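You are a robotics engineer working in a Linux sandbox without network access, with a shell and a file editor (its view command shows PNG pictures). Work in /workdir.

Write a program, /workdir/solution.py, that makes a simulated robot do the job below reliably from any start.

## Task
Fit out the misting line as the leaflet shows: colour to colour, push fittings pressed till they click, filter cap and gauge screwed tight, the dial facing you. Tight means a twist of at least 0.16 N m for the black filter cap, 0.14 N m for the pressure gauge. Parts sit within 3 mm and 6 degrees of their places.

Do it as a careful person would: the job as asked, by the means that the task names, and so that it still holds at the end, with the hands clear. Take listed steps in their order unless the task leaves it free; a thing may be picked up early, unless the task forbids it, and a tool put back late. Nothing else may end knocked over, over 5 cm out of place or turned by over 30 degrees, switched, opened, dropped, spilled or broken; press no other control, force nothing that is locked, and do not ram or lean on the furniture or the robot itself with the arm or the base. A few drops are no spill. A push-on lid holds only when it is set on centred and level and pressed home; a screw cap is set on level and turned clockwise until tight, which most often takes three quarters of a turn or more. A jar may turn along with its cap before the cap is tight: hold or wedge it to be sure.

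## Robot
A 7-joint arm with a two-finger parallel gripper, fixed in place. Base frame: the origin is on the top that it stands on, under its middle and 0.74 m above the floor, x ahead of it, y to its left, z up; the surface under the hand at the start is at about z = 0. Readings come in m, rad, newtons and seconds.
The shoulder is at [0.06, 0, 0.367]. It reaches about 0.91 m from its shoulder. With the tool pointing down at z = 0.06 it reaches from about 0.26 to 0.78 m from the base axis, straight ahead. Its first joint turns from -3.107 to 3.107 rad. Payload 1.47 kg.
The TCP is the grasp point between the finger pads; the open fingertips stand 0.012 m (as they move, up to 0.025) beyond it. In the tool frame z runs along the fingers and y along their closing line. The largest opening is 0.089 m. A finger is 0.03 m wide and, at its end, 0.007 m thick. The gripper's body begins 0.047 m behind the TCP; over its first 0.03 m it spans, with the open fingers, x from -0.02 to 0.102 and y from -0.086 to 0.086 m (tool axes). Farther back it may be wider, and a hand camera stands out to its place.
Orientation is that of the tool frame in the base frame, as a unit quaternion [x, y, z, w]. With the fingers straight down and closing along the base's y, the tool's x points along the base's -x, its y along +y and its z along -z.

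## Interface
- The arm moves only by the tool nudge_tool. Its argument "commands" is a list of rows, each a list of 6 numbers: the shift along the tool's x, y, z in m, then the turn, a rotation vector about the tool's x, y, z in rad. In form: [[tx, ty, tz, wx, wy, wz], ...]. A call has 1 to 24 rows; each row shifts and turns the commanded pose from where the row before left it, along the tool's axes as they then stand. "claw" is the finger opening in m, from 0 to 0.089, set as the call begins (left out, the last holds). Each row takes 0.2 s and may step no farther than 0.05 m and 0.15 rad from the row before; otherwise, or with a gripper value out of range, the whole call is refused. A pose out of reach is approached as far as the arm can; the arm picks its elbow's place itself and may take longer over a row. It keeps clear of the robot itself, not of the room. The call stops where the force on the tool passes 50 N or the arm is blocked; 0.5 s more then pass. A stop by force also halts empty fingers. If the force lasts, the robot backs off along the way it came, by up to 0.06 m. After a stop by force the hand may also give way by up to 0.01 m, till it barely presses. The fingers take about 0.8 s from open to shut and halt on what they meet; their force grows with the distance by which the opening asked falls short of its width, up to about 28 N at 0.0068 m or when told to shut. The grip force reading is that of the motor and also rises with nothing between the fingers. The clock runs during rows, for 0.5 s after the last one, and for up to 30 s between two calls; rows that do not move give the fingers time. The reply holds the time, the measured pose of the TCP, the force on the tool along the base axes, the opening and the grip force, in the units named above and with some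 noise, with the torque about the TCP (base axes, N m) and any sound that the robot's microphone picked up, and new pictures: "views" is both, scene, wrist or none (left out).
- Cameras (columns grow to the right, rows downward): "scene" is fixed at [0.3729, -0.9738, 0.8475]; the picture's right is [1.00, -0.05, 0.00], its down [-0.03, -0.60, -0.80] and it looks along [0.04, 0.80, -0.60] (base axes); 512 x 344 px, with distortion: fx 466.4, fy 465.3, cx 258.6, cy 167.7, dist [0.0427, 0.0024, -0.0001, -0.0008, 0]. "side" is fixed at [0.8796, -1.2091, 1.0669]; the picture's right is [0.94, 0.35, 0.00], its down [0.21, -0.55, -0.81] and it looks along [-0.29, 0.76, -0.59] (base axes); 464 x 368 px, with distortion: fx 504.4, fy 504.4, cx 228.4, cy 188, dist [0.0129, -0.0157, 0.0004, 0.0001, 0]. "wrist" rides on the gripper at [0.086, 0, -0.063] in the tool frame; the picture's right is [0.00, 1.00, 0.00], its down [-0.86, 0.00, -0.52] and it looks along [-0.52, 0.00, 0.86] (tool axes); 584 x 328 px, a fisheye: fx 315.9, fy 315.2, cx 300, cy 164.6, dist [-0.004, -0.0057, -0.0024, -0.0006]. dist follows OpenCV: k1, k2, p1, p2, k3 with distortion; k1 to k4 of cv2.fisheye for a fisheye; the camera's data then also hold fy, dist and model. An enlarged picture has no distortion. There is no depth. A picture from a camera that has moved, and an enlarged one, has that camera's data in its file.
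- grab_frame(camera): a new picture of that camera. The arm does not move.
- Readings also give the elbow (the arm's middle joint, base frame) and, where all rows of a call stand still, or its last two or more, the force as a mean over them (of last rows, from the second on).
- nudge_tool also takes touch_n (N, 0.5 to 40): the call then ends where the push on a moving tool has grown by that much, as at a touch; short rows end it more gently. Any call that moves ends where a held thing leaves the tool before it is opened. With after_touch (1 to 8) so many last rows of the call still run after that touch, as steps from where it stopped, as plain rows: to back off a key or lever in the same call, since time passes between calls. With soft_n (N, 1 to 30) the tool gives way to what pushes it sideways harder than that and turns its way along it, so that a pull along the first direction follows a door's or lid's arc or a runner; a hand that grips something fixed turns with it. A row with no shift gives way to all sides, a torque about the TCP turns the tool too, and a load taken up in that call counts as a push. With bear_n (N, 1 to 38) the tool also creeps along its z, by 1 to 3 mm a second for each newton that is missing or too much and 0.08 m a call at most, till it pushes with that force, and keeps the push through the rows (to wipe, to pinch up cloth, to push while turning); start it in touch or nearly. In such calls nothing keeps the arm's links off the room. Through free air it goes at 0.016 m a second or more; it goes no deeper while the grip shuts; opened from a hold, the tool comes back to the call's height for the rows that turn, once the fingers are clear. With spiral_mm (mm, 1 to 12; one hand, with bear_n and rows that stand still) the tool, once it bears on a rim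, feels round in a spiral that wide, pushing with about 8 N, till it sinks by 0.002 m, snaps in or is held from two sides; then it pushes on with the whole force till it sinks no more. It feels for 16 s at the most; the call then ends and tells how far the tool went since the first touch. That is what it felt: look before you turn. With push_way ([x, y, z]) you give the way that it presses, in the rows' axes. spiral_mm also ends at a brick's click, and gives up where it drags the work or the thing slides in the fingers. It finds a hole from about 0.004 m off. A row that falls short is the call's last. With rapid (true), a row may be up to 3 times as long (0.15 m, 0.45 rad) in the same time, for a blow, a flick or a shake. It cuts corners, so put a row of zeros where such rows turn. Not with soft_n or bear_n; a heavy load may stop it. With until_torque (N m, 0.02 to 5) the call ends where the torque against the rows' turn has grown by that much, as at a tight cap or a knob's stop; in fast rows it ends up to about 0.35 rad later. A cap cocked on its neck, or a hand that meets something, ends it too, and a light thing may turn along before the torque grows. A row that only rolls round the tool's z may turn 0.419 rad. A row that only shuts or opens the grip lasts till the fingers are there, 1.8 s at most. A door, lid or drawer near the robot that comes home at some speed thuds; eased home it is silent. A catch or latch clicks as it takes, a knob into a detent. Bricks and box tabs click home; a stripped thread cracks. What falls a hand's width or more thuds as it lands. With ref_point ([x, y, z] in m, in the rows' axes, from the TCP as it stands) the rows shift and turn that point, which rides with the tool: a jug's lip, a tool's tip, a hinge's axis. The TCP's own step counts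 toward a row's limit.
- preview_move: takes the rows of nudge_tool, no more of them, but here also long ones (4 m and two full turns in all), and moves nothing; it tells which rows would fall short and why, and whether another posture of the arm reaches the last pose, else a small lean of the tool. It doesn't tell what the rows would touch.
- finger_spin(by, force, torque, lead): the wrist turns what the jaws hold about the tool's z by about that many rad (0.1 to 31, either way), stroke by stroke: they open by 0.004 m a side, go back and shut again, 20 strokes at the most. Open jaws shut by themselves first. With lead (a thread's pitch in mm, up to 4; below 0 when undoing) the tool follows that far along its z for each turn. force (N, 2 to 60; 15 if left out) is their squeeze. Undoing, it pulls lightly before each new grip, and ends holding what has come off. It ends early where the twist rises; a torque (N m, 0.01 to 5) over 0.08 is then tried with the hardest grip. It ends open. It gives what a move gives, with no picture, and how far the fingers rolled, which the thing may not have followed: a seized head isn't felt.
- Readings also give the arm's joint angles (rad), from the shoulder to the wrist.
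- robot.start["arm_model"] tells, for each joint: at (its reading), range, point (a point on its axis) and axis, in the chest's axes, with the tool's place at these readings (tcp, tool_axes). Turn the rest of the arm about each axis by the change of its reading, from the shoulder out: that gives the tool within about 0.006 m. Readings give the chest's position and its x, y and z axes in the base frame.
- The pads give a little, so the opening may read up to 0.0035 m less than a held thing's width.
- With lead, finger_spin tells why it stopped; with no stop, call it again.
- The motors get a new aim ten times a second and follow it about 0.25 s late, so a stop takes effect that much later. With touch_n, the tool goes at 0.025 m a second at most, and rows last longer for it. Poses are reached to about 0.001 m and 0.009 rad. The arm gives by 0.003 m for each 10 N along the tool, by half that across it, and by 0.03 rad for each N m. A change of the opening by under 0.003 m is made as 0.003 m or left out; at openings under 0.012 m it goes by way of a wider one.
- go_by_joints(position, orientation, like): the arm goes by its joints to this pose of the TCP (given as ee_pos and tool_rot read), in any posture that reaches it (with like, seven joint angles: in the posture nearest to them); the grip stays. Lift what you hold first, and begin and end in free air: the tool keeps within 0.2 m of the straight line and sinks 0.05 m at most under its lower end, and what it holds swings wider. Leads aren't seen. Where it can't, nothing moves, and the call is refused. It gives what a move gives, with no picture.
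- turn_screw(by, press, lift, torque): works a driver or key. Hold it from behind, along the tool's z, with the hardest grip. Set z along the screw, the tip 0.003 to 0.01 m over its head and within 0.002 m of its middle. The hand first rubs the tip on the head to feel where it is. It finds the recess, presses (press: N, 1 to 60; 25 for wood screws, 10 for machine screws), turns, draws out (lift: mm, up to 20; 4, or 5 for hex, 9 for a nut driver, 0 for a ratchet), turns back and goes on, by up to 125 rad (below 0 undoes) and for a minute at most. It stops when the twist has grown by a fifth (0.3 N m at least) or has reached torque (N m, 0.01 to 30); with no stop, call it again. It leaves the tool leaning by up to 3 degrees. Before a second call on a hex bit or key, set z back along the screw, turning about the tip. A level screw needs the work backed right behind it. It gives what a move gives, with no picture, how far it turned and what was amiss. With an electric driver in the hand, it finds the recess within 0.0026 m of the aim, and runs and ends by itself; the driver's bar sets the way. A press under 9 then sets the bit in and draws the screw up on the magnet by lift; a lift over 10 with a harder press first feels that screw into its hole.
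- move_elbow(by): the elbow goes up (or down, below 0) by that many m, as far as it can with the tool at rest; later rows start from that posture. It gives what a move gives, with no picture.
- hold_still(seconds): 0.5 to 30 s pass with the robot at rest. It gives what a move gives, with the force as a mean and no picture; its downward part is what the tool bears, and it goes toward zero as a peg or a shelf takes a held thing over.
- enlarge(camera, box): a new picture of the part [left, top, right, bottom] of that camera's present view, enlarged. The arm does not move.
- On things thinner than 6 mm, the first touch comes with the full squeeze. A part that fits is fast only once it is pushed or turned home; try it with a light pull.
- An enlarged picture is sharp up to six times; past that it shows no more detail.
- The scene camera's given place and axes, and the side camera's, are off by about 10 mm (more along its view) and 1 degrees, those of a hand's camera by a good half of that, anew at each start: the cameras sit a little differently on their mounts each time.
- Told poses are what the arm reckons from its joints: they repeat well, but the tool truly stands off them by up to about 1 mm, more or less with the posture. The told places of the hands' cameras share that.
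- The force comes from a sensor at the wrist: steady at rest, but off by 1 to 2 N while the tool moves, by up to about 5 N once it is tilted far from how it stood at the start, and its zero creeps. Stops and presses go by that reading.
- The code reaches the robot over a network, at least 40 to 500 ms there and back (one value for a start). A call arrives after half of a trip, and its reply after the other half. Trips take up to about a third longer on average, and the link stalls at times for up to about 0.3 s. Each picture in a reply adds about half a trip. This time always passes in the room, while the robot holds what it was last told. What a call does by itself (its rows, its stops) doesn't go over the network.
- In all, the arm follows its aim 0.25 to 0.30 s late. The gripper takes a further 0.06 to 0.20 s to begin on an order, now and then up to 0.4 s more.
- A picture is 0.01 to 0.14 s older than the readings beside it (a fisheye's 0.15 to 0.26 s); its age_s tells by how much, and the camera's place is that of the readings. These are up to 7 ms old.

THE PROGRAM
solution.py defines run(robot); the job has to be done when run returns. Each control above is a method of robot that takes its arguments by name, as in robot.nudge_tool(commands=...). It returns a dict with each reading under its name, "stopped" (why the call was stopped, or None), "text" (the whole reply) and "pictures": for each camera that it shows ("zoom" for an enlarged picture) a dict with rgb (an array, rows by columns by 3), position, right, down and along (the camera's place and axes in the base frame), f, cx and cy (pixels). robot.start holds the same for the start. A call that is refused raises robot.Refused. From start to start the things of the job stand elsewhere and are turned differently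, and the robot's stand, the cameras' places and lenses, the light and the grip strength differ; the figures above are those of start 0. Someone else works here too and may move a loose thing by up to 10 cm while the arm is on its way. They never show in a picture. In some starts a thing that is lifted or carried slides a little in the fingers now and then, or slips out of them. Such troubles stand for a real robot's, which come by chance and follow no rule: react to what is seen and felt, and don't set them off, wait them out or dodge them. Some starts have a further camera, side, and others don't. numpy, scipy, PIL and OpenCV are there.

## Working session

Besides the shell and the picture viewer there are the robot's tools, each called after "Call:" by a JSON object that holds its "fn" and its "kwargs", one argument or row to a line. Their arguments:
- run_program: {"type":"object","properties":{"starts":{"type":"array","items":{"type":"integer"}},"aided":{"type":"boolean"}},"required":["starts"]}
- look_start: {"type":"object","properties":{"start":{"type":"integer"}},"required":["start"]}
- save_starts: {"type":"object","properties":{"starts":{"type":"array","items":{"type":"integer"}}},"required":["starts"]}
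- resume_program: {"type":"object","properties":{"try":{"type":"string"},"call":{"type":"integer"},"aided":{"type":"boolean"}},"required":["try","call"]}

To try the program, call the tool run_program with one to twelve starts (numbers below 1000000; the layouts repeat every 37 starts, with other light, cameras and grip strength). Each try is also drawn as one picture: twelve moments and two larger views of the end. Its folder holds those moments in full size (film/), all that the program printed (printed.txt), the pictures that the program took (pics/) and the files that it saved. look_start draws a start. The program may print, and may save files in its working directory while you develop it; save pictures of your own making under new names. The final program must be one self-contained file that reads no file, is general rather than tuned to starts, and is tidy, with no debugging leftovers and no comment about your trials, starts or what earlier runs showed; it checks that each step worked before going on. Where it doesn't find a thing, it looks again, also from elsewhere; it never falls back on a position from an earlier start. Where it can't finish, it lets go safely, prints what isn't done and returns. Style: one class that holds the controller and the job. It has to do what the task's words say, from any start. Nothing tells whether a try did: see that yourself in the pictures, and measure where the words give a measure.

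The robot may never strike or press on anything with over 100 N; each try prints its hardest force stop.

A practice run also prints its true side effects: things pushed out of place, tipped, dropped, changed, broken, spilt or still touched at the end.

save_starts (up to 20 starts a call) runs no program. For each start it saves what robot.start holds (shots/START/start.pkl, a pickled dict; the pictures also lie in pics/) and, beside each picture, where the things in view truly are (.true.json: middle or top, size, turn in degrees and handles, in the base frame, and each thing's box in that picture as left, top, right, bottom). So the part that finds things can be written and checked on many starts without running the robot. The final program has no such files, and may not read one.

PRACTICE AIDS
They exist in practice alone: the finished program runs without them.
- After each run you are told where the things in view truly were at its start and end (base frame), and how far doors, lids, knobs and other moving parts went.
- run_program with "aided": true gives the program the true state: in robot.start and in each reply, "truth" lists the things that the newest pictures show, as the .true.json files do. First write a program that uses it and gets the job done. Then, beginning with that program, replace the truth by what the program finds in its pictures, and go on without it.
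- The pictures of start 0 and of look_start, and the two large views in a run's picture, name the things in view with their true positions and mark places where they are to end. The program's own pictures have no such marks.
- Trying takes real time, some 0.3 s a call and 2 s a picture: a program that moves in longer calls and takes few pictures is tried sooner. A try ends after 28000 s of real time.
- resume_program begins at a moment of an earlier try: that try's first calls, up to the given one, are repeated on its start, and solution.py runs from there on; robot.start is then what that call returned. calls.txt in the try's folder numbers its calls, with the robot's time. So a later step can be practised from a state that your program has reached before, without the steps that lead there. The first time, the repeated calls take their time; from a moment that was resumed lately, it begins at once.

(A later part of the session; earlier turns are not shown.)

```bash
cd /workdir && sed -n 1,420p src/g_fitter.py
```

```text
# ---------------------------------------------------------------- the job

HOVER, WIDE = 0.05, 0.064
TIGHT = 0.3
STILL = [0.0] * 6
SURVEY = [0.06 * EAST + 0.42 * heading(angle) for angle in (0.7, 0, -0.7)]
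# Where the camera looks for loose parts, in the line's frame, and from how high.
LOOKOUTS = [(x, y, height) for height in (0.5, 0.35) for y in (0.05, -0.17) for x in (-0.25, 0.25, 0)]
# For calibration: the first of three ports in view, from how far, at what lean and from which side.
SIGHTINGS = [(3, 0.5, 0, 0), (0, 0.22, 0, 0), (2, 0.26, 0.5, 0), (4, 0.26, 0.6, -np.pi / 2), (0, 0.26, 0.6, np.pi / 2),
             (2, 0.26, 0.6, np.pi), (3, 0.22, 0, np.pi), (3, 0.5, 0, np.pi)]
# How far a thing may be off its guessed pose: three shifts and three turns.
LEVEL = [3 * MM, 3 * MM, 0, 0, 0, 0]
UPRIGHT = [2 * MM, 2 * MM, 0.7 * MM, 0, 0, 0]
RESTING = [3 * MM, 3 * MM, 0.3 * MM, 0.01, 0.01, 0.2]
LEANING = [3 * MM, 3 * MM, 3 * MM, 0.12, 0.12, 0.2]
STANDING = [2 * MM, 2 * MM, MM, 0.02, 0.02, 0.2]
PINCHED = [2 * MM, 0.5 * MM, 2 * MM, 0.02, 0.08, 0.02]


def slab(height):
    return [block((-2000, -2000, 0), (2000, 2000, height / MM), step=2000)]


def floats(values):
    return [float(value) for value in values]


class Fitter:
    """Drives the robot, keeps what is known of the bench and fits the parts. Mishaps are RuntimeErrors."""

    def __init__(self, robot):
        self.robot = robot
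        self.held, self.clicks = None, 0
        self.read(robot.start)
        self.idle = self.wrench
        self.lens = make_view(robot.start["pictures"]["wrist"])
        self.mount = inverse(self.tool) @ self.lens.told
        self.correction, self.balance = np.eye(4), 1
        self.line = self.leaflet = None
        self.fixed, self.board, self.holder = [], [], []
        self.unseen = slab(0.28)
        self.places = {}
        self.fitted = []
        self.last_seen, self.mishaps, self.tried_grasps, self.wound = None, 0, [], False
        self.stroke, self.dial_allowance = 0.0, 0.0
        self.chance = np.random.default_rng(0)

    def things(self, *without):
        """The solids of all that is known to stand on the bench, but for the named parts."""
        return self.fixed + self.board + self.holder + self.solids(set(self.places) - set(without))

    def solids(self, names):
        return [solid for name in sorted(names) for solid in placed(SHAPES[name], self.places[name])]

    def note_line(self, line):
        self.line, self.board = line, placed(BOARD, line)
        self.fixed = placed(PIPE + CLAMPS + SURROUNDS, line) + placed(LEAFLET, self.leaflet)
        self.places.update({name: line @ shift(x * MM, 0, 0) for name, x in PORTS.items()})

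    # ------------------------------------------------------------ moving

    def read(self, reply):
        self.tool = pose(Rotation.from_quat(reply["tool_rot"]).as_matrix(), reply["ee_pos"])
        self.joints, self.opening = np.array(reply["joint angles"]), reply["opening"]
        self.wrench = np.r_[reply.get("mean force", reply["wrist_force"]), reply["ft_torque"]]
        self.allowed = reply.get("joints allow a turn about the tool's z of", (2 * np.pi, -2 * np.pi))
        self.short = any(key.startswith("out of reach") for key in reply)
        self.clicks += any(sound in str(reply.get("heard")) for sound in ("snap", "click"))
        if self.held and self.opening < 2 * MM:
            self.held, self.last_seen = None, self.tool[:3, 3]
            raise RuntimeError("it has slipped out of the fingers")
        return reply["stopped"]

    def nudge(self, rows, **options):
        return self.read(self.robot.nudge_tool(commands=[floats(row) for row in rows], **options))

    def claw(self, opening):
        for _ in range(3):
            if not self.nudge([STILL], claw=float(opening)) and self.opening > opening - 3.5 * MM:
                return

    def glide(self, target, pace=0.03, **options):
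        """Move in a straight line, by pace each row; returns why the move was stopped, if it was."""
        step = twist(inverse(self.tool) @ target)
        count = int(max(np.linalg.norm(step[:3]) / pace, np.linalg.norm(step[3:]) / 0.12)) + 1
        rows = [np.r_[step[:3] @ turn(step[3:] * k / count)[:3, :3], step[3:]] / count for k in range(count)] + [STILL]
        for first in range(0, len(rows), 24):
            stopped = self.nudge(rows[first:first + 24], **options)
            if stopped:
                return stopped

    def approach(self, target, point=np.zeros(3), gain=1.0, **options):
        """Move through free air to bring a point of the tool to where target puts it. Returns what it misses by."""
        miss = carry(target, point) - carry(self.tool, point)
        # A joint overshoots whenever it reverses, so the slightest turns are left out.
        aligned = np.linalg.norm(twist(inverse(self.tool) @ target)[3:]) < 0.012
        if self.glide(shift(gain * miss) @ self.tool if aligned else target, **options):
            raise RuntimeError("the hand met something")
        return np.linalg.norm(carry(target, point) - carry(self.tool, point))

    def settle(self, target, within=0.6 * MM, **options):
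        miss = np.linalg.norm(target[:3, 3] - self.tool[:3, 3])
        for _ in range(3):
            miss = self.approach(target, gain=0.5 if miss < 1.5 * MM else 1, **options)
            if miss < within:
                return
        if miss > within + 2 * MM:
            raise RuntimeError("a pose is out of reach")

    def rise(self, height, **options):
        return self.glide(shift(0, 0, height) @ self.tool, **options)

    def gaps(self, joints, obstacles):
        """How far the arm, the hand and its load keep off things in each of these postures."""
        points = hand_points(round(min(self.opening, FULL_OPENING) / MM))[0][::3]
        if self.held:
            points = np.vstack([points, carry(self.held.frame, hull_points(SHAPES[self.held.name])[::9])])
        hand = distance(obstacles + STAND + POST + BENCH, carry_each(tool_frames(joints), points), 0.03)
        return np.minimum(hand.min(1), arm_gaps(joints, obstacles) + 0.01)

    def overhead(self, frame, joints):
        """The lowest pose straight above frame from which the arm can swing clear of loose things, and its joints."""
        frames = np.array([shift(0, 0, height) @ frame for height in np.arange(0, 0.27, 0.02)])
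        angles, miss = moved_joints(joints, frames)
        things = self.things() + self.unseen
        reached = np.logical_and.accumulate(np.r_[True, ((miss < 1e-3) & np.isfinite(strain(angles, things)))[1:]])
        clear = self.gaps(angles[reached], things + slab(0.125)) > 0.022
        index = clear.argmax() if clear.any() else reached.sum() - 1
        return frames[index], angles[index]

    def route(self, first, last, detour):
        """Postures between which the joints can run evenly with nothing in the way."""
        for height in (0.125, 0.07, 0.0):
            things = self.things() + self.unseen + slab(height)
            need = min(0.02, self.gaps(np.array([first, last]), things).min() - 0.003)
            for attempt in range(detour, 150 if need > 0.008 or not height else 0):
                vias = first + np.linspace(0, 1, 2 + min(attempt, 1 + attempt % 2))[1:-1, None] * (last - first)
                if attempt % 4 == 3:
                    vias = np.array([first, last])
                    vias[:, [1, 3]] += self.chance.uniform(0, min(attempt / 40, 1)) * ([0, 1.5] - vias[:, [1, 3]])
                elif attempt:
                    vias += self.chance.normal(0, min(attempt / 100, 0.7), vias.shape)
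                    raised = shift(0, 0, self.chance.uniform(0, 0.25)) @ tool_frames(vias)
                    vias = np.clip(solve_joints(raised, vias, 4, 0)[0], *(JOINT_RANGES.T + [[0.15], [-0.15]]))
                path = np.vstack([first, vias, last])
                if all(self.gaps(np.vstack([np.linspace(a, b, 2 + int(abs(b - a).max() / pitch))
                                            for a, b in zip(path, path[1:])]), things).min() > need
                       for pitch in (0.4, 0.05)):
                    return path
        raise RuntimeError("no free way for the arm")

    def travel(self, frame, joints):
        """Rise, swing over to above frame and come down to it."""
        above, _ = self.overhead(self.tool, self.joints)
        if above[2, 3] > self.tool[2, 3] + MM:
            self.glide(above)
        last = self.overhead(frame, joints)[1]
        for detour in (0, 20, 30, 40):
            path = self.route(self.joints, last, detour)
            try:
                for a, b in zip(path, path[1:]):
                    for angles in np.linspace(a, b, 2 + int(abs(b - a).max() / 0.8))[1:]:
                        self.swing(angles)
            except self.robot.Refused:
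                continue
            return self.settle(frame, 2 * MM)
        raise RuntimeError("the arm refuses the way")

    def swing(self, joints, splits=3):
        """Go to a posture by the joints, in shorter steps if the robot refuses."""
        frame = tool_frames(joints)[0]
        quaternion = Rotation.from_matrix(frame[:3, :3]).as_quat()
        try:
            reply = self.robot.go_by_joints(position=floats(frame[:3, 3]), orientation=floats(quaternion),
                                            like=floats(joints))
        except self.robot.Refused:
            if not splits:
                raise
            self.swing((self.joints + joints) / 2, splits - 1)
            return self.swing(joints, splits - 1)
        if self.read(reply):
            raise RuntimeError("the arm was stopped on its way")

    # ------------------------------------------------------------ looking

    def view_of(self, picture):
        view = make_view(picture, self.correction, self.balance)
        view.tool = view.told @ inverse(self.mount)
        view.hand = placed(hand_shape(round(min(self.opening, FULL_OPENING) / MM))[:-2], view.tool)
        return view

    def wide(self):
        view = self.view_of(self.robot.grab_frame(camera="wrist")["pictures"]["wrist"])
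        load = placed(SHAPES[self.held.name], view.tool @ self.held.frame) if self.held else []
        view.hidden = covered(view, view.hand + load)
        return view

    def lens_at(self, tool):
        return SimpleNamespace(**{**vars(self.lens), "frame": tool @ self.mount @ self.correction})

    def zoom(self, point, half):
        """An enlarged view of what lies within half of a point, or None if the camera doesn't see the point."""
        lens = self.lens_at(self.tool)
        pixel, size = project(lens, point), np.array(lens.rgb.shape[1::-1])
        if not framed(lens, pixel):
            return None
        side = int(np.clip(2 * half * pixels_per_metre(lens, point), 80, size[1]))
        corner = np.clip(pixel - side / 2, 0, size - side).astype(int)
        box = [int(edge) for edge in (*corner, *(corner + side))]
        return self.view_of(self.robot.enlarge(camera="wrist", box=box)["pictures"]["zoom"])

    def look_at(self, point, reach, lean=0.0, sides=None, without=()):
        """Bring the camera to reach from a point, leaning from the vertical towards the best of sides."""
        sides = spaced(0, 2 * np.pi, 0.4) if sides is None else sides
        cameras = [aimed(-np.cos(lean) * UP - np.sin(lean) * heading(side), heading(side - np.pi / 2), point)
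                   for side in sides]
        frames = np.array([camera @ shift(0, 0, -reach) @ inverse(self.mount) for camera in cameras])
        things = self.things() + self.unseen
        joints, cost = postures(frames, things, self.joints)
        cost += 0.1 * abs(joints - self.joints).sum(1)
        cost += [2 * ~in_sight(point[None] + 0.01 * UP, (frame @ self.mount)[:3, 3], self.things(*without))[0]
                 for frame in frames]
        cost[self.gaps(joints, things) < 0.025] = np.inf
        for k in np.argsort(cost)[:min(3, np.isfinite(cost).sum())]:
            with suppress(RuntimeError):
                self.travel(frames[k], joints[k])
                return True
        return False

    def survey(self):
        """Find the line and the leaflet from high up."""
        views = []
        for point in sorted(SURVEY, key=lambda p: p[1] * -np.sign(self.tool[1, 3])) + [
                0.06 * EAST + r * heading(angle) for r in (0.5, 0.3) for angle in (-1.1, -0.35, 0.35, 1.1)]:
            if self.look_at(point, 0.55, sides=bearing(point - 0.06 * EAST) + np.array([0, np.pi])):
                views.append(self.wide())
            if len(views) >= len(SURVEY):
                self.balance = white_balance([view.rgb for view in views])
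                for view in views:
                    view.balance, view.cache = self.balance, {}
                line = find_line(views)
                if line is not None:
                    self.leaflet, self.unseen = find_leaflet(views, line), slab(0.12)
                    return self.note_line(line)
        raise RuntimeError("the line is not to be seen")

    def calibrate(self):
        """Find how the camera truly sits on the hand, and the line's exact pose, by sighting the ports all round."""
        shots, away = [], bearing(self.line[:3, 1])
        for first, reach, lean, side in SIGHTINGS:
            names = list(PORTS)[first:first + 3]
            middle = top_of(names[1], self.places[names[1]])
            if self.look_at(middle, reach, lean, away + side + np.linspace(-0.9, 0.9, 7), names):
                view = self.zoom(middle, 0.095)
                shots += [(view, name) for name in names]
        for radius in (0.016, 0.003):
            sightings = []
            for view, name in shots:
                view.frame = view.told @ self.correction
                fit = best_fit(SHAPES[name], [self.places[name]], view, self.things(name) + view.hand, radius, LEVEL)
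                if fit.merit > 0.55:
                    point = top_of(name, shift(PORTS[name] * MM, 0, 0))
                    sightings.append((view, point, project(view, top_of(name, fit.frame))))
            if len(sightings) < 9:
                raise RuntimeError("the ports are not to be made out")
            self.correction, line = camera_correction(sightings, self.line)
            self.note_line(line)

    def resting_fit(self, name, view, pixel, radius):
        """The best fit among all the ways in which a part can rest with its middle near a pixel."""
        def amend(frame):
            spot, rest = project(view, carry(frame, middle)), frame
            for _ in range(3):
                move = on_level(view, spot, carry(rest, middle)[2]) - carry(frame, middle)
                rest = settled(name, shift(move * [1, 1, 0]) @ frame, self.board + self.holder)
            if distance(walls, carry(rest, hull_points(SHAPES[name])[::7]), MM).min() > -4 * MM:
                return rest

        middle, walls = middle_of(name), self.fixed + self.solids(list(PORTS) + self.fitted)
        guesses = [shift(on_level(view, pixel, carry(frame, middle)[2]) - carry(frame, middle)) @ frame
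                   for frame in rest_poses(name)]
        spread = LEANING if name == "gauge" else RESTING
        return best_fit(SHAPES[name], guesses, view, walls + view.hand, radius, spread, amend=amend)

    def measure(self, name):
        """Correct a loose part's pose from an enlarged view. Returns the view, or None if the part isn't there."""
        frame = self.places[name]
        view = self.zoom(centre_of(name, frame), length_of(name) / 2 + 0.018)
        if view:
            fit = best_fit(SHAPES[name], [frame], view, self.things(name) + view.hand, 0.008, RESTING)
            if fit.merit < 0.82:
                rival = self.resting_fit(name, view, project(view, carry(frame, middle_of(name))), 0.014)
                fit = rival if rival.rank > fit.rank + 0.04 else fit
            if fit.merit > 0.5:
                self.places[name] = like(name, fit.frame, frame)
                return view

    def leans(self, name):
        """Whether a loose part may rest on something other than the bench."""
        frame = self.places[name]
        gap = distance(self.things(name), carry(frame, hull_points(SHAPES[name])[::3]), 2 * MM).min()
        return gap < 2 * MM and not in_holder(name, frame)

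    def examine(self, name):
        """Measure a loose part from two sides, for it may lie askew."""
        views, sides = [], spaced(0, 2 * np.pi, 0.4)
        for _ in range(2):
            if self.look_at(centre_of(name, self.places[name]), 0.24, 0.45, sides, [name]):
                views.append(self.measure(name))
                sides = sides[np.cos(sides - bearing(-(self.tool @ self.mount)[:3, 2])) < 0.1]
        if views and not any(views):
            self.lose(name, "it is not where it was")
        if len(views) > 1 and all(views):
            frame, sights = self.places[name], [(view, self.things(name) + view.hand) for view in views]
            fitted, _ = refine(SHAPES[name], frame, sights, LEANING, shift(centre_of(name, frame)))
            self.places[name] = like(name, fitted, frame)

    def lose(self, name, reason):
        """Forget where a part is, so that it will be looked for."""
        if name in self.fitted:
            self.fitted.remove(name)
        self.last_seen = centre_of(name, self.places.pop(name))
        raise RuntimeError(reason)

    def scan(self):
        """From where the camera is, forget loose parts that are gone and pick out those that are missing."""
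        view = self.wide()
        loose = [name for name in PARTS if name not in self.fitted and not (self.held and self.held.name == name)]
        for name in [name for name in loose if name in self.places]:
            frame, screens = self.places[name], self.things(name) + view.hand + STAND
            points = carry(frame, hull_points(SHAPES[name])[::25])
            shown = framed(view, project(view, points), 10) & in_sight(points, view.frame[:3, 3], screens)
            if shown.mean() > 0.7 and np.linalg.norm(points[0] - view.frame[:3, 3]) < 0.33 and (
                    slide_search(SHAPES[name], frame, view, screens, 3 * MM)[0] < 0.45 and not self.measure(name)):
                del self.places[name]
        for paint in dict.fromkeys(PARTS[name].paint for name in loose if name not in self.places):
            names = [name for name in loose if PARTS[name].paint == paint]
            pixels = spots(view, paint, 0.045 if paint == "black" else 0.022, self.explained(view))
            points = on_level(view, pixels, 0.02)
            near = (abs(carry(inverse(self.line), points)[:, :2]) < [0.6, 0.42]).all(1) & (points[:, 0] > -0.08)
            for pixel in pixels[near & framed(view, pixels, 12)][:len(names) + 2]:
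                if any(name not in self.places for name in names) and not self.explained(view)[pixel[1], pixel[0]]:
                    self.identify(names, view, pixel)

    def explained(self, view):
        """The mask of the pixels that show known things other than wood."""
        solids = [solid for solid in self.things() if solid.section is not None or 0.03 < solid.bounds[1, 2] < 1]
        return covered(view, solids + STAND + POST) | view.hidden

    def identify(self, names, wide, pixel):
        """See which of the named parts shows at a pixel of a wide view, and note its pose."""
        point = on_level(wide, pixel, 0.02)
        view = self.zoom(point, 0.065)
        fits = {name: self.resting_fit(name, view, project(view, point), 0.025) for name in names if view}
        name = max(fits, key=lambda name: fits[name].rank, default=None)
        if name and fits[name].merit > (0.75 if name in self.places else 0.55):
            self.places[name] = fits[name].frame
            self.note_holder()

    def note_holder(self):
        """The holder lies under the risers for as long as two of them stand in it."""
        standing = [(50 * MM * offset, self.places[name][:3, 3]) for offset, name in
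                    ((-1, "green riser"), (0, "blue riser"), (1, "yellow riser"))
                    if name in self.places and name not in self.fitted and self.places[name][2, 2] > 0.9]
        if len(standing) > 1:
            (near, first), (far, last) = standing[0], standing[-1]
            if abs(np.linalg.norm(last - first) - (far - near)) < 6 * MM:
                self.holder = placed(HOLDER, level_pose(*first[:2], bearing(last - first)) @ shift(-near, 0, 0))

    def search(self, names, near=None):
        """Look from one place after another until the named parts are found. Returns whether they are."""
        points = [(carry(self.line, [x, y, 0]), height) for x, y, height in LOOKOUTS]
        for point, height in ([] if near is None else [(near * [1, 1, 0], 0.35)]) + points:
            if self.look_at(point, height):
                self.scan()
            if all(name in self.places for name in names):
                return True
        return False

    # ------------------------------------------------------------ carrying

    def seat(self, name, above=0.0):
        return self.line @ shift(0, 0, above) @ PARTS[name].seat

    def bench_table(self, name, grasps, poses):
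        return stances(name, grasps, poses, self.things(name), BENCH, self.joints, HOVER)

    def line_table(self, name, grasps, leeway=0.0):
        part = PARTS[name]
        return stances(name, grasps, spun(self.seat(name, part.rest + leeway)), self.things(name, part.base),
                       self.solids([part.base]), self.joints, part.travel + 0.02)

    def resting_places(self, name):
        """Some of the ways in which a part can rest on a free spot of the bench."""
        points = carry(self.line, [(x, y, 0.01) for x in spaced(-0.1, 0.4, 0.03) for y in spaced(-0.17, 0.14, 0.03)])
        room = distance(self.things(name) + STAND, points, 0.11) - 0.3 * abs(np.linalg.norm(points, axis=1) - 0.5)
        room += self.chance.uniform(0, 3 * MM * self.mishaps, len(points))
        rests = rest_poses(name)
        rests = [frame for frame in rests if frame[2, 2] > 0.9 and frame[2, 3] < MM] + rests[::1 + len(rests) // 8]
        return [shift(points[room.argmax()] * [1, 1, 0]) @ frame for frame in rests]

    def layovers(self, name, onward):
        """Resting poses on a free spot of the bench, each with the cost of going on to the line from there."""
        grasps, poses = grasps_of(name), []
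        for rest in self.resting_places(name):
            cost, _ = cheapest(grasps, self.bench_table(name, grasps, twins(name, rest)), onward, patience=10)
            poses += [(frame, min(cost, 15) + extra) for frame, extra in twins(name, rest)]
        return poses

    def fetch(self, name):
        """Pick a part up, by way of a layover if it can't go straight to its place."""
        if name == "gauge" or self.mishaps or self.leans(name):
            self.examine(name)
        grasps = [SimpleNamespace(**{**vars(grasp), "cost": grasp.cost + self.tried_grasps.count(grasp.family)})
                  for grasp in grasps_of(name)]
        source, target = self.bench_table(name, grasps, twins(name, self.places[name])), self.line_table(name, grasps)
        cost, g = cheapest(grasps, source, target)
        if cost > 6:
            poses = self.layovers(name, target)
```

```bash
cd /workdir && sed -n 420,896p src/g_fitter.py
```

```text
            poses = self.layovers(name, target)
            detour, h = cheapest(grasps, source, self.bench_table(name, grasps, poses))
            if g is None and h is None:
                detour, h = cheapest(grasps, source)
            if detour - 3 < cost:
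                self.pick(name, grasps[h], source, h)
                return self.put_down(poses)
        if g is not None:
            return self.pick(name, grasps[g], source, g)
        if self.mishaps:
            self.sweep(name)
        raise RuntimeError("there is no room for the fingers")

    def sweep(self, name):
        """Slide a part out into the open with the shut fingertips."""
        things, frame = self.things(name) + STAND, self.places[name]
        frames, ways, cost = sweeps(carry(frame, hull_points(SHAPES[name])[::5]), things)
        if len(frames):
            joints, effort = postures(frames, things, self.joints, HOVER)
            k = np.argmin(cost + effort)
            if np.isfinite(effort[k]):
                self.travel(shift(0, 0, HOVER) @ frames[k], joints[k])
                self.claw(0)
                self.settle(frames[k], MM, touch_n=6)
                self.glide(shift(ways[k]) @ frames[k], touch_n=15)
                self.rise(HOVER, touch_n=8)
                self.lose(name, "it had to be slid out into the open")

    def pick(self, name, grasp, table, g):
        """Take a part with a planned grasp and lift it."""
        p = table.best(g)[1]
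        relative = inverse(self.places[name]) @ table.frames[g, p]
        before, self.last_seen = self.places[name], centre_of(name, self.places[name])
        self.claw(grasp.opening)
        self.travel(shift(0, 0, HOVER) @ table.frames[g, p], table.joints[g, p])
        self.scan()
        if name in self.places and not self.measure(name):
            del self.places[name]
        if name not in self.places or differ(before, self.places[name], 0.012, 0.25):
            raise RuntimeError("it is not where it was")
        frame = self.places[name] @ relative
        self.tried_grasps.append(grasp.family)
        if hand_gaps(frame[None], grasp.opening, self.things(name))[0] < 0:
            raise RuntimeError("there is no room for the fingers")
        self.settle(shift(0, 0, 0.03) @ frame, MM, touch_n=6)
        self.settle(frame, 0.5 * MM, touch_n=6)
        self.claw(0)
        del self.places[name]
        if abs(self.opening - grasp.width) > 4 * MM:
            self.claw(grasp.opening)
            raise RuntimeError("the grip has failed")
        self.held = SimpleNamespace(name=name, frame=inverse(relative), width=self.opening, opening=grasp.opening,
                                    misses=0, drift=np.zeros(3))
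        if self.rise(0.03, touch_n=15):
            raise RuntimeError("it is caught")
        self.inspect()

    def inspect(self):
        """Measure how the held part sits in the fingers. Returns whether it has shifted much."""
        held, fits = self.held, []
        view = self.zoom(centre_of(held.name, self.tool @ held.frame), length_of(held.name) / 2 + 0.012)
        pinch, before = (finger_tip(held.width) - 8 * MM) * UP, held.frame
        for swings, radius in (([0], 3 * MM), (np.arange(-1.5, 1.6, 0.12), 0.015)):
            if view and not any(fit.support > 0.65 for fit in fits):
                guesses = [view.tool @ about(pinch, swing * NORTH) @ before for swing in swings]
                fits.append(best_fit(SHAPES[held.name], guesses, view, view.hand + self.things(), radius, PINCHED,
                                     view.tool))
        fit = max(fits, key=lambda fit: fit.rank, default=None)
        if fit and (fit.merit > 0.5 or fit.support > 0.6):
            held.frame = like(held.name, inverse(view.tool) @ fit.frame, before)
        return differ(before, held.frame, 4 * MM, 0.12)

    def grasp(self):
        held = self.held
        return SimpleNamespace(frame=inverse(held.frame), width=held.width, opening=held.opening, family=0)

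    def bring(self, table, hover):
        """Carry the held part to above the best pose of a table. Returns that pose, or None if there is none."""
        p = table.best(0)[1]
        if p is not None:
            self.travel(shift(0, 0, hover) @ table.frames[0, p], table.joints[0, p])
            return table.frames[0, p] @ self.held.frame

    def let_go(self):
        held, self.held = self.held, None
        self.places[held.name] = self.tool @ held.frame
        self.claw(held.opening)
        self.rise(0.04, touch_n=8)

    def put_down(self, poses):
        """Set the held part down gently in the best of poses, or else let go of it just above the bench."""
        held = self.held
        anyhow = [aimed(-UP, heading(angle), poses[0][0][:3, 3]) @ held.frame for angle in spaced(0, 2 * np.pi, 0.6)]
        anyhow = [(shift(0, 0, -lowest(held.name, frame)) @ frame, 0) for frame in anyhow]
        for choice, height in ((poses, 0), (poses, 5), (poses, 12), (anyhow, 0), (anyhow, 10), (anyhow, 25)):
            raised = [(shift(0, 0, height * MM) @ frame, cost) for frame, cost in choice]
            goal = self.bring(self.bench_table(held.name, [self.grasp()], raised), HOVER)
            if goal is not None:
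                if self.inspect():
                    raise RuntimeError("it has shifted in the fingers")
                self.settle(shift(0, 0, 3 * MM) @ goal @ inverse(held.frame), MM, touch_n=5)
                for _ in range(3):
                    if self.rise(-1.5 * MM, touch_n=2):
                        break
                return self.let_go()
        raise RuntimeError("there is no place to put it down")

    def sight_base(self, name):
        """How far the part's base stands from its noted place as the hand now reckons, measured from two sides."""
        base = PARTS[name].base
        shape, frame, others = SHAPES[base], self.places[base], self.things(base)
        points, spot = carry(frame, hull_points(shape)), top_of(base, frame)
        points = points[points[:, 2] > spot[2] - 0.012][::4]
        options, sights = [], []
        for offset in [np.zeros(3)] + [0.025 * heading(angle) for angle in spaced(0, 2 * np.pi, 0.8)]:
            tool = shift(offset) @ self.tool
            lens, load = self.lens_at(tool), placed(SHAPES[name], tool @ self.held.frame)
            screens = others + load + placed(hand_shape(round(self.held.width / MM)), tool)[:-2]
            shown = in_sight(points, lens.frame[:3, 3], screens) & framed(lens, project(lens, points), 10)
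            joints, miss = moved_joints(self.joints, tool[None])
            if not offset.any() or (miss[0] < 1e-3 and self.gaps(joints, self.things())[0] > 6 * MM):
                options.append((shown.mean(), unit(lens.frame[:3, 3] - spot), tool))
        pair = max(itertools.combinations(options, 2), default=options,
                   key=lambda two: np.sqrt(two[0][0] * two[1][0]) * (0.3 + angle_between(two[0][1], two[1][1])))
        for _, _, tool in pair:
            self.settle(tool, 3 * MM)
            view = self.zoom(spot - 5 * MM * UP, shape[0].half[0] + 0.012)
            if view:
                screens = others + placed(SHAPES[name], view.tool @ self.held.frame) + view.hand
                fit = best_fit(shape, [frame], view, screens, 4 * MM, UPRIGHT, np.eye(4))
                if fit.merit > 0.5:
                    frame, sights = fit.frame, sights + [(view, screens)]
        if len(sights) > 1:
            frame, _ = refine(shape, frame, sights, UPRIGHT)
        return top_of(base, frame) - spot

    def present(self, name):
        """Hold the part true just over its base. Returns False if the grip doesn't allow that."""
        part, held = PARTS[name], self.held
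        goal = self.bring(self.line_table(name, [self.grasp()], 2.5 * MM), part.travel - part.rest + 0.018)
        if goal is None:
            return False
        held.drift = self.sight_base(name)
        entry = pose(goal[:3, :3], self.seat(name, part.travel)[:3, 3] + held.drift)
        for height, look in ((18, False), (11, True), (7, True), (4, False), (1.5, False)):
            if look and self.inspect():
                raise RuntimeError("it has shifted in the fingers")
            self.approach(shift(0, 0, height * MM) @ entry @ inverse(held.frame), held.frame[:3, 3], touch_n=5)
        return True

    # ------------------------------------------------------------ fitting

    def proud(self, name):
        """How far a part, held or standing on its base, is above its seat."""
        frame = shift(-self.held.drift) @ self.tool @ self.held.frame if self.held else self.places[name]
        return frame[2, 3] - self.seat(name)[2, 3]

    def tare(self):
        """Note what the wrist reads with no load."""
        self.nudge([STILL] * 2)
        self.idle = self.wrench

    def push(self, most, depth):
        """Push straight down, giving way sideways, until a click, a force of most or that depth; then ease off."""
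        clicks, deepest, free = self.clicks, self.tool[2, 3] - depth, 3
        for _ in range(60):
            force = (self.wrench - self.idle)[:3]
            if force[2] > most or self.clicks > clicks or self.tool[2, 3] < deepest + MM:
                break
            free = free + 1 if np.linalg.norm(force) < 1.2 else 0
            if free > 3:
                self.rise(deepest - self.tool[2, 3], pace=1.5 * MM, touch_n=2)
                free = 0
            else:
                self.step(np.r_[0.15 * force[:2], -1])
        height = self.tool[2, 3]
        self.step((self.wrench - self.idle)[:3] * [0.15, 0.15, 0.28])
        return height

    def step(self, millimetres):
        """Shift the hand's aim along the base axes, and wait for a steady force."""
        self.nudge([np.r_[MM * millimetres @ self.tool[:3, :3], 0, 0, 0], STILL, STILL])

    def set_in(self, name):
        """Start the held part on its base and let go of it. After two misses it is put down for a new grip."""
        part, held = PARTS[name], self.held
        if held.misses > 1 or not self.present(name):
            self.put_down(self.layovers(name, self.line_table(name, grasps_of(name))))
            raise RuntimeError("it needs a new grip")
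        held.misses, self.clicks = held.misses + 1, 0
        deep = part.rest + 2.5 * MM
        started = part.travel - 3.2 * MM if part.snaps else deep
        self.tare()
        self.push(7, self.proud(name) + 3 * MM)
        if self.proud(name) > started + 1.2 * MM * part.snaps:
            self.nudge([STILL] * 3, bear_n=9, spiral_mm=2, push_way=floats(-self.tool[2, :3]))
            self.nudge([STILL] * 2)
        for force, enough in ((19, deep), (27, started)):
            if part.snaps and not self.clicks and self.proud(name) > enough:
                self.push(force, self.proud(name) - part.rest + MM)
                self.inspect()
        proud, upright = self.proud(name), (self.tool @ held.frame)[2, 2] > 0.985
        if not self.clicks and not (upright and -2.5 * MM < proud < started):
            self.rise(part.travel + 0.015)
            raise RuntimeError("it doesn't go in")
        self.let_go()
        self.note_seated(name, proud)
        self.fitted.append(name)

    def found_on_base(self, name):
        """Look whether a lost part has ended up on its base, and note it if so."""
        seat = self.seat(name, PARTS[name].rest)
        if self.look_at(top_of(name, seat), 0.24, 0.6):
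            view = self.zoom(centre_of(name, seat), length_of(name) / 2 + 0.015)
            fit = best_fit(SHAPES[name], [guess for guess, _ in spun(seat)], view, self.things() + view.hand, 6 * MM,
                           STANDING, np.eye(4))
            if fit.merit > 0.6:
                self.places[name] = fit.frame
                self.note_seated(name, self.proud(name))
                self.fitted.append(name)
        return name in self.fitted

    def note_seated(self, name, proud):
        self.places[name] = aimed(UP, self.places[name][:3, 0], self.seat(name, proud)[:3, 3])

    def over(self, name, height, x_axis):
        """The pose of the hand pointing down along a part's axis, at a height over its seat."""
        return aimed(-UP, x_axis, self.seat(name, height)[:3, 3])

    def turning_ranges(self, name, joints):
        """For each row of joint angles, how far the open hand turns freely round a part: back and clockwise.

        The arm shares a turn out among its joints, so the posture is followed step by step.
        """
        things, rows = self.things(name, PARTS[name].base), np.repeat(joints, 2, 0)
        frames, steps, rooms = tool_frames(rows), np.tile([-0.15, 0.15], len(joints)), []
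        for _ in range(40):
            rooms.append(np.min([hand_gaps(frames, WIDE, things + STAND[:1], 2 * MM), arm_gaps(rows, things) - 0.01,
                                 hand_gaps(frames, WIDE, STAND[1:] + POST, 0.03) - 0.02,
                                 0.1 * (joint_margins(rows).min(1) - 0.12)], axis=0))
            frames = frames @ np.array([turn(step * UP) for step in steps])
            rows = solve_joints(frames, rows, 2, 0)[0]
        free = np.logical_and.accumulate((np.array(rooms[1:]) > 0) | (np.diff(rooms, axis=0) > 0))
        return (steps * free.sum(0)).reshape(-1, 2)

    def turning_range(self, name):
        """The same from where the hand is, and well within what the robot says that its joints allow."""
        back, on = self.turning_ranges(name, self.joints[None])[0]
        return np.array([min(max(back, self.allowed[1] + 0.3), 0), max(min(on, self.allowed[0] - 0.3), 0)])

    def hover(self, name, height, opening, angles):
        """Bring the hand over a part on its base, turned to the best of angles; an open hand needs room to turn."""
        frames = np.array([self.over(name, height, heading(angle)) for angle in angles])
        things = self.things(name, PARTS[name].base)
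        joints, cost = postures(frames, things, self.joints, 0.04)
        gaps = hand_gaps(frames, opening, things + STAND, 0.03)
        cost += np.where(gaps > 0, 3 * ramp(gaps, 0.03, 0), np.inf)
        if np.isinf(cost.min()):
            raise RuntimeError("the hand can't get over it")
        if opening:
            usable, ranges = np.isfinite(cost), self.turning_ranges(name, joints[np.isfinite(cost)])
            cost[usable] += 4 * ramp(np.ptp(ranges, axis=1), 4, 1) ** 2 + 2 * ramp(abs(ranges).min(1), 0.4, 0)
        self.travel(shift(0, 0, 0.04) @ frames[cost.argmin()], joints[cost.argmin()])
        self.claw(opening)
        self.settle(frames[cost.argmin()], touch_n=6)

    def press(self, name, most):
        """Press on a part with the shut fingertips, and note how high it stands then."""
        home, gap = length_of(name) + finger_tip(0), max(self.proud(name), 0) + 4 * MM
        self.hover(name, home + gap, 0, spaced(0, 2 * np.pi, 0.4))
        self.tare()
        proud = self.push(most, gap + 6 * MM) - self.seat(name, home)[2, 3]
        self.note_seated(name, proud)
        self.rise(0.02)
        if proud < -4 * MM:
            self.lose(name, "it has come off its base")

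    def grip_height(self, name):
        return np.clip(self.proud(name), 0, PARTS[name].rest) + middle_of(name)[2] + 0.015

    def grip(self, name):
        """Shut the fingers on the cap or the gauge from above."""
        self.settle(self.over(name, self.grip_height(name), self.tool[:3, 0]), touch_n=6)
        self.tare()
        self.claw(0)
        if self.opening < 0.014:
            self.lose(name, "it has come off its base")

    def regrip(self, name, way):
        """Open the fingers, wind back and grip again for a stroke clockwise (way 1) or the other way (way -1).

        The gauge's rim is gripped only to bring its faces within reach.
        """
        first, last = way * self.turning_range(name)[::way]
        if name == "gauge":
            lead = (way * (bearing(self.tool[:3, 0]) - bearing(self.places[name][:3, 1])) - first) % np.pi
            if last - first - lead > 0.4 or lead < np.pi / 2:
                first += lead
            else:
                first += lead - np.pi / 2
                last = min(last, first + np.pi - lead + 0.2)
        if last - first < 0.15:
            raise RuntimeError("the hand has no room to turn")
        count = int(abs(first) / 0.4) + 1
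        self.claw(WIDE)
        self.nudge([[0, 0, 0, 0, 0, way * first / count]] * count + [STILL])
        self.grip(name)
        self.stroke = min(last - first, abs(self.turning_range(name)[::way][1]))

    def roll(self, name, angle, lead, **options):
        """Turn the gripped part slowly, clockwise from above if the angle is positive, and sink by lead each turn."""
        count, before = int(abs(angle) / 0.1) + 1, self.tool
        row = np.array([0, 0, lead / (2 * np.pi), 0, 0, 1])
        stopped = self.nudge([row * angle / count] * count + [STILL] * 2, **options)
        turned = wrap(bearing(before[:3, 0]) - bearing(self.tool[:3, 0]))
        self.places[name] = self.places[name] @ screw(-row * turned)
        self.stroke = 0 if self.short else self.stroke - abs(turned)
        return stopped

    def askew(self):
        """By how much the gauge has to turn clockwise for its dial to face the front."""
        return wrap(bearing(self.places["gauge"][:3, 0]) - bearing(self.line[:3, 1]))

    def sight_dial(self):
        """Hover over the gauge with the camera on its face or back, and note which way it is turned."""
        for _ in range(3):
            frame = self.places["gauge"]
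            self.hover("gauge", self.grip_height("gauge"), WIDE, bearing(frame[:3, 0]) + np.array([0, np.pi]))
            view = self.zoom(carry(frame, middle_of("gauge")), 0.036)
            fit = best_fit(SHAPES["gauge"], [guess for guess, _ in spun(frame)], view,
                           self.things("gauge") + view.hand, 3 * MM, STANDING, np.eye(4))
            found = fit.frame if fit.merit > 0.4 else frame
            back = found[:3, 0] * np.sign(found[:3, 0] @ self.tool[:3, 0])
            self.places["gauge"] = aimed(UP, -back if dial_marks(view, found) > 0.04 else back, frame[:3, 3])
            if abs(back @ frame[:3, 0]) > 0.9:
                return

    def loosen(self, name):
        """Grip a started part and turn it back, pulling lightly, until its thread lets it be lifted a little."""
        self.regrip(name, -1)
        for count in range(1, 50):
            if not self.rise(4 * MM, touch_n=6):
                return self.note_seated(name, PARTS[name].rest)
            if self.stroke < 0.1:
                self.regrip(name, -1)
            self.step(1.2 * UP)
            self.roll(name, -min(0.2 * count, self.stroke, 2), PARTS[name].lead, until_torque=0.2)
        raise RuntimeError("its thread doesn't let go")

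    def restart(self):
        """Press the lifted part down until its thread catches."""
        self.tare()
        self.push(7, 0.012)

    def face_dial(self):
        """The gauge comes tight as it stood when its thread caught, so lift it, turn it to the front and set it in."""
        for _ in range(7):
            self.loosen("gauge")
            error = wrap(bearing(self.tool[:3, 0]) - bearing(self.places["gauge"][:3, 0]))
            self.places["gauge"] = self.places["gauge"] @ turn(wrap(4 * error) / 4 * UP)
            for _ in range(4):
                low, high = self.turning_range("gauge")
                angle = self.askew() - self.dial_allowance
                if abs(angle) < 0.02 or (angle < 0 or angle > high + 0.1) and low > -0.05:
                    break
                self.roll("gauge", np.clip(angle - 2 * np.pi * (angle > high + 0.1), max(low, -2), 2), 0)
            self.restart()
            if abs(self.askew() - self.dial_allowance) < 0.03:
                return
        raise RuntimeError("the dial can't be turned to the front")

    def screw_in(self, name):
        """Screw a started part in, stroke by stroke, and tighten it in small steps. A second go begins afresh."""
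        if name == "gauge":
            self.sight_dial()
        else:
            self.hover(name, self.grip_height(name), WIDE, spaced(0, 2 * np.pi, 0.53))
        try:
            if name == "gauge":
                self.face_dial()
            elif self.wound:
                self.loosen(name)
                self.restart()
            self.wound, self.stroke, torque, careful, snug = False, 0, 0, 0, 0
            for _ in range(250):
                if torque > TIGHT or snug > 25 or self.proud(name) < -3 * PARTS[name].lead:
                    break
                if self.stroke < 0.1:
                    self.regrip(name, 1)
                if careful > 0:
                    stopped = self.roll(name, 0.04 if torque < 0.2 else 0.015, PARTS[name].lead)
                else:
                    stopped = self.roll(name, min(self.stroke, 2), PARTS[name].lead, until_torque=0.1)
                torque = (self.wrench - self.idle)[5]
                careful, snug = 4 if stopped or torque > 0.06 else careful - 1, snug + (torque > 0.2)
            self.wound = True
            if torque < 0.2:
                raise RuntimeError("it doesn't come tight")
        finally:
            self.claw(WIDE)
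            self.rise(0.04)

    def fasten(self, name):
        """Make a started part fast, and check that it is home."""
        part = PARTS[name]
        if part.lead:
            self.screw_in(name)
        self.press(name, 44 if part.snaps and not self.clicks else 6)
        if self.proud(name) > 2.2 * MM or (part.snaps and not self.clicks):
            raise RuntimeError("it isn't home")
        self.note_seated(name, 0)
        if name == "gauge":
            self.sight_dial()
            if abs(self.askew()) > 0.08:
                self.dial_allowance -= self.askew() * (abs(self.askew()) < 0.25)
                raise RuntimeError("its dial doesn't face the front")

    def fit(self, name):
        """Take a part from wherever it is to its place, trying again after mishaps. Returns whether it is fast."""
        self.last_seen, self.mishaps, self.tried_grasps, self.wound = None, 0, [], False
        for _ in range(50):
            try:
                if name in self.fitted:
                    self.fasten(name)
                    return True
                if self.held:
                    self.set_in(name)
                elif name in self.places:
                    self.fetch(name)
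                elif not self.search([name], self.last_seen) and not self.found_on_base(name):
                    raise RuntimeError("it is not to be seen")
            except (RuntimeError, self.robot.Refused) as mishap:
                print(f"{name}: {mishap}")
                self.mishaps += 1
                if self.mishaps > 11:
                    break
        return False

    def take_stock(self):
        """Find the line, calibrate the camera on it and look for the parts. Returns whether the line was found."""
        for _ in range(3):
            try:
                self.survey()
                self.calibrate()
            except (RuntimeError, self.robot.Refused) as mishap:
                print(mishap)
                continue
            self.search(list(PARTS))
            self.unseen = []
            return True
        return False

    def withdraw(self):
        """Put down whatever is held and lift the hand clear."""
        with suppress(RuntimeError, self.robot.Refused):
            if self.held:
                name = self.held.name
                self.put_down([twin for rest in self.resting_places(name) for twin in twins(name, rest)])
        with suppress(RuntimeError, self.robot.Refused):
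            if self.held:
                self.rise(-self.tool[2, 3], pace=2 * MM, touch_n=3)
                self.let_go()
            self.rise(0.1, touch_n=10)

    def work(self):
        """Fit the parts in their order. Returns the names of those that are not fitted."""
        left = list(PARTS)
        if self.take_stock():
            while left and self.fit(left[0]):
                left.pop(0)
        self.withdraw()
        return left


def run(robot):
    left = Fitter(robot).work()
    print("Not fitted: " + ", ".join(left) if left else "The misting line is fitted out.")
```

```bash
cd /workdir && cat src/a_head.py src/c_models.py
```

```text
"""Fit out the misting line in the order of the leaflet.

Every thing is modelled as a few turned or box-shaped solids. The models serve to
measure poses in enlarged wrist pictures and to keep the arm clear of the bench.
Poses are 4 x 4 matrices in the base frame, lengths are metres unless marked mm.
"""
import itertools
from contextlib import suppress
from functools import lru_cache
from types import SimpleNamespace

import cv2
import numpy as np
from scipy.spatial import ConvexHull
from scipy.spatial.transform import Rotation

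MM = 0.001
EAST, NORTH, UP = np.eye(3)


# ---------------------------------------------------------------- poses

def unit(v):
    return v / np.maximum(np.linalg.norm(v, axis=-1, keepdims=True), 1e-12)


def pose(rot=np.eye(3), pos=(0, 0, 0)):
    out = np.eye(4)
    out[:3, :3], out[:3, 3] = rot, pos
    return out


def shift(*pos):
    return pose(pos=np.ravel(pos))


def turn(rotvec):
    return pose(Rotation.from_rotvec(rotvec).as_matrix())


def screw(step):
    """The pose of three shifts and a rotation vector."""
    return shift(step[:3]) @ turn(step[3:])


def inverse(frame):
    return pose(frame[:3, :3].T, -frame[:3, 3] @ frame[:3, :3])


def carry(frame, points):
    return np.asarray(points) @ frame[:3, :3].T + frame[:3, 3]


def carry_each(frames, points):
    return points @ frames[:, :3, :3].transpose(0, 2, 1) + frames[:, None, :3, 3]


def level_pose(x, y, angle):
    return shift(x, y, 0) @ turn(angle * UP)


def about(point, rotvec):
    """The motion that turns space about a point."""
    return shift(point) @ turn(rotvec) @ shift(-np.asarray(point))


def twist(frame):
    """The inverse of screw."""
    return np.r_[frame[:3, 3], Rotation.from_matrix(frame[:3, :3]).as_rotvec()]


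def differ(first, second, length, angle):
    """Whether two poses lie more than a length or an angle apart."""
    step = twist(inverse(first) @ second)
    return np.linalg.norm(step[:3]) > length or np.linalg.norm(step[3:]) > angle


def aimed(z, x_hint, pos=(0, 0, 0)):
    """A pose with the given z axis and its x axis as near to x_hint as can be."""
    z = unit(np.asarray(z, float))
    x = x_hint - z * (z @ x_hint)
    x = unit(x if np.linalg.norm(x) > 1e-6 else np.cross(z, np.roll(x_hint, 1)))
    return pose(np.c_[x, np.cross(z, x), z], pos)


def heading(angle):
    return np.array([np.cos(angle), np.sin(angle), 0])


def bearing(v):
    return np.arctan2(v[1], v[0])


def angle_between(a, b):
    return np.arccos(np.clip(a @ b, -1, 1))


def wrap(angle):
    return (angle + np.pi) % (2 * np.pi) - np.pi


def ramp(value, low, high):
    return np.clip((value - low) / (high - low), 0, 1)


def spaced(low, high, step):
    """The middles of equal pieces of an interval, none longer than step."""
    count = max(1, int(np.ceil(abs(high - low) / step)))
    return low + (high - low) * (np.arange(count) + 0.5) / count


# ---------------------------------------------------------------- the things

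PAINTS = ("any", "blue", "yellow", "green", "red", "orange", "brass", "black", "grey", "white")
COLOURS, RISER_LENGTHS = ("blue", "yellow", "green"), (74, 94, 114)
ALONG_X = turn(np.pi / 2 * NORTH)


def riser(c, length):
    top = length - 11
    return [lathe([(0, 0, c), (0, 5, c), (1, 6, c), (13, 6, c), (13, 9, c), (18, 9, c), (19, 8, c), (19, 7, c),
                   (top - 5, 7, c), (top - 4, 8.5, c), (top - 1, 8.5, c), (top, 7.5, c), (top, 5, c),
                   (length - 1, 5, c), (length, 4, c), (length, 0, c)])]


def valve(c):
    k = "black"
    return [lathe([(10, 0, k), (10, 5.3, k), (1.2, 5.3, k), (0, 6.5, k), (0, 10.5, k), (11.5, 10.5, c), (11.5, 11, c),
                   (13.5, 13, c), (26, 13, c), (28, 11, c), (28, 4, k), (36, 4, k), (37, 3, k), (37, 0, k)])]


def nozzle(c):
    w = "white"
    return [lathe([(10, 0, "any"), (10, 4.3, "any"), (1.2, 4.3, c), (0, 5.5, c), (0, 9, c), (16, 9, c), (21, 3, c),
                   (21, 1.5, "any"), (26, 1.5, w), (26, 2, w), (29, 7.5, w), (31, 7.5, w), (31, 0, w)], step=1.5)]


def port(paint, top):
    return [lathe([(top - 15, 0, "any"), (top - 15, 11.5, paint), (top, 11.5, paint), (top, 7.5, paint),
                   (top - 1.2, 6.3, "any"), (top - 13, 6.3, "any"), (top - 13, 0, "any")], step=1.5)]


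SHAPES = {
    "screen": [lathe([(0, 0, "orange"), (0, 14, "orange"), (1, 15, "orange"), (9, 15, "orange"), (9, 14.2, "grey"),
                      (57, 14.2, "orange"), (57, 15, "orange"), (65, 15, "orange"), (66, 14, "orange"),
                      (66, 0, "orange")], step=2.5)],
    "cap": [lathe([(27, 0, "black"), (27, 24, "black"), (0, 24, "black"), (0, 28, "black"), (31, 28, "black"),
                   (32, 27, "black"), (32, 0, "black")], step=3)],
    "gauge": [lathe([(0, 0, "brass"), (0, 5, "brass"), (1, 6, "brass"), (12, 6, "brass"), (12, 8.8, "brass"),
                     (20, 8.8, "brass"), (20, 5, "brass"), (27, 5, "brass"), (27, 0, "brass")], step=1.5),
              lathe([(-9, 0, "white"), (-9, 19.7, "black"), (-7, 22, "black"), (7, 22, "black"), (9, 20, "black"),
                     (9, 0, "black")], shift(0, 0, 48 * MM) @ ALONG_X, 2.5)],
    "knob": [lathe([(12, 0, "any"), (12, 4.8, "any"), (1.2, 4.8, "red"), (0, 6, "red"), (0, 11, "red"),
                    (13.5, 11, "red"), (13.5, 18.2, "red"), (23, 18.2, "red"), (25, 16, "red"), (25, 0, "red")])],
    "bung": [lathe([(0, 0, "white"), (0, 5, "white"), (1, 6, "white"), (12, 6, "white"), (12, 10, "white"),
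                    (13, 11, "white"), (25, 11, "white"), (26, 10, "white"), (26, 0, "white")], step=1.5)],
}
for colour, length in zip(COLOURS, RISER_LENGTHS):
    SHAPES.update({colour + " riser": riser(colour, length), colour + " valve": valve(colour),
                   colour + " nozzle": nozzle(colour)})

# The line's frame: origin on the bench under the blue port, x towards the bung, y towards the leaflet.
BOWL_X, TAP_X, GAUGE_X, BUNG_X, PORT_PITCH, PORT_TOP = -195, -130, -65, 160, 55, 66
PORTS = {"bowl": BOWL_X, "tap": TAP_X, "brass port": GAUGE_X, "blue port": 0, "yellow port": PORT_PITCH,
         "green port": 2 * PORT_PITCH, "grey port": BUNG_X}
SHAPES.update({paint + " port": port(paint, PORT_TOP) for paint in COLOURS + ("brass", "grey")})
SHAPES["tap"] = [lathe([(17, 0, "any"), (17, 15, "brass"), (57, 15, "brass"), (58, 14, "brass"), (58, 4.5, "brass"),
                        (68, 4.5, "brass"), (69, 3.5, "brass"), (69, 0, "brass")], step=1.5)]
SHAPES["bowl"] = [lathe([(12, 0, "any"), (12, 28, "grey"), (63, 28, "grey"), (63, 23.5, "grey"), (75, 23.5, "grey"),
                         (75, 17.5, "grey"), (73, 15.5, "any"), (22, 15.5, "any"), (22, 0, "any")])]


def rod(x0, x1, radius, paint):
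    return lathe([(x0, 0, paint), (x0, radius, paint), (x1, radius, paint), (x1, 0, paint)],
                 shift(0, 0, 32 * MM) @ ALONG_X, 5)


PIPE = [rod(-172, 176, 13.5, "grey"), rod(176, 190, 16, "black"), rod(-257, -222, 9, "brass")]
CLAMPS = [solid for x in (-97, 27.5, 135) for solid in (rod(x - 5, x + 5, 16, "black"),
                                                      block((x - 5, -19, 12), (x + 5, 19, 34), "black"))]
BOARD = [block((-250, -42, 0), (195, 42, 12), step=20)]

# The leaflet's frame: origin at the middle of its foot, y towards its back.
SHEET = turn(-0.47 * EAST)
LEAFLET = [block((-212, -2, 0), (212, 40, 299), frame=SHEET, step=20), block((-212, 40, 0), (212, 195, 70), step=50)]
HOLDER, HOLDER_FLOOR = [block((-70, -28, 0), (150, 28, 22))], 9 * MM
# Kept clear, in the line's frame: the bung's stand past the bowl and the wall behind the leaflet.
SURROUNDS = [block((-357, -57, 0), (-303, -3, 21)), block((-1500, 470, 0), (1500, 600, 1500), step=500)]


def part(x, seat, rest, rim, base, paint, bands, lead=0, snaps=True):
    """A part's place on the line, in mm: its foot when home, when set in by hand and when it meets its base.

    bands are where it is pinched (low, high, radius, cost); lead is the pitch of its thread, if it has one.
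    """
    return SimpleNamespace(seat=shift(x * MM, 0, seat * MM), rest=(rest - seat) * MM, travel=(rim - seat) * MM,
                           base=base, paint=paint, bands=bands, lead=lead * MM, snaps=snaps and not lead)


PARTS = {
    "screen": part(BOWL_X, 22, 22, 75, "bowl", "orange", [(57, 65, 15, 0)], snaps=False),
    "cap": part(BOWL_X, 63, 72, 88, "bowl", "black", [(8, 31, 28.5, 0)], 3),
    "gauge": part(GAUGE_X, 54, 58, PORT_TOP, "brass port", "black", [(48, 48, 22, 0), (12, 20, 8.8, 1)], 1.33),
    "knob": part(TAP_X, 58, 59, 69, "tap", "red", [(13.5, 23, 18.5, 0)]),
    "bung": part(BUNG_X, 54, 55, PORT_TOP, "grey port", "white", [(13, 25, 11.3, 0)]),
}
LINES = [(c, i * PORT_PITCH, n, PORT_TOP - 13 + n) for i, (c, n) in enumerate(zip(COLOURS, RISER_LENGTHS))]
PARTS.update({c + " riser": part(x, top - n, top - n + 1, PORT_TOP, c + " port", c, [(n - 40, n - 17, 7, 0)])
              for c, x, n, top in LINES})
PARTS.update({c + " valve": part(x, top - 11, top - 10, top, c + " riser", c, [(13.5, 26, 13, 0)])
              for c, x, n, top in LINES})
PARTS.update({c + " nozzle": part(x, top + 17, top + 19, top + 26, c + " valve", c, [(0, 16, 9, 0)])
              for c, x, n, top in LINES})


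def middle_of(name):
    return SHAPES[name][-1].bounds.mean(0)


def length_of(name):
    return SHAPES[name][-1].bounds[1, 2]


def centre_of(name, frame):
    return carry(frame, length_of(name) / 2 * UP)


def top_of(name, frame):
    return carry(frame, length_of(name) * UP)


def lowest(name, frame):
    return carry(frame, hull_points(SHAPES[name]))[:, 2].min()


def rest_slopes(name):
    """The angles of a turned part's axis over the floor when it lies on a flank."""
    section = SHAPES[name][0].section
    corners = section[ConvexHull(section).vertices]
    slopes = {0.0}
    for first, last in zip(corners, np.roll(corners, -1, 0)):
        run = (last - first) * np.sign(last - first)[0]
        feet = sorted(([first, last] - np.array([length_of(name) / 2, 0])) @ unit(run))
        if run[0] > 5 * MM and min(first[1], last[1]) > 0 and feet[0] < 3 * MM and feet[1] > -3 * MM:
            slopes.add(round(bearing(run), 1) and bearing(run))
    return slopes


@lru_cache(None)
def rest_poses(name):
    """The ways in which a part can rest on the bench, with its middle over the origin."""
    slopes = [0] if name == "gauge" else rest_slopes(name)
    turns = [aimed(heading(angle) + np.tan(slope) * UP, UP)
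             for slope in slopes for angle in spaced(0, 2 * np.pi, 0.011 / length_of(name))]
    if name == "gauge":
        turns += [rot @ turn(np.pi * UP) for rot in turns]
    else:
        turns += [np.eye(4)] + ([] if name == "screen" else [turn(np.pi * EAST)])
    frames = [rot @ shift(-middle_of(name)) for rot in turns]
    frames = [shift(0, 0, -lowest(name, frame)) @ frame for frame in frames]
    return frames + ([shift(0, 0, HOLDER_FLOOR)] if "riser" in name else [])


def in_holder(name, frame):
    return "riser" in name and frame[2, 2] > 0.9 and frame[2, 3] > HOLDER_FLOOR / 2


TILTS = np.array(list(itertools.product(np.linspace(-0.42, 0.42, 13), np.linspace(-0.42, 0.42, 13), [0])))


def settled(name, frame, steps):
    """The pose that a part takes when it is let down, from a rest pose, onto the bench and low boxes on it."""
    def lifts(frames):
        points = carry_each(frames, hull_points(SHAPES[name])[::3])
        ground = [step.bounds[1, 2] * (distance([step], points * [1, 1, 0] + MM * UP, MM) < 0) for step in steps]
        return (np.max(ground, axis=0) - points[..., 2]).max(1)

    if in_holder(name, frame) or lifts(frame[None])[0] < MM:
        return frame
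    frames = np.array([about(centre_of(name, frame), tilt) @ frame for tilt in TILTS])
    heights = lifts(frames)
    best = np.argmin(heights + 2 * MM * np.linalg.norm(TILTS, axis=1))
    return shift(0, 0, heights[best]) @ frames[best]
```

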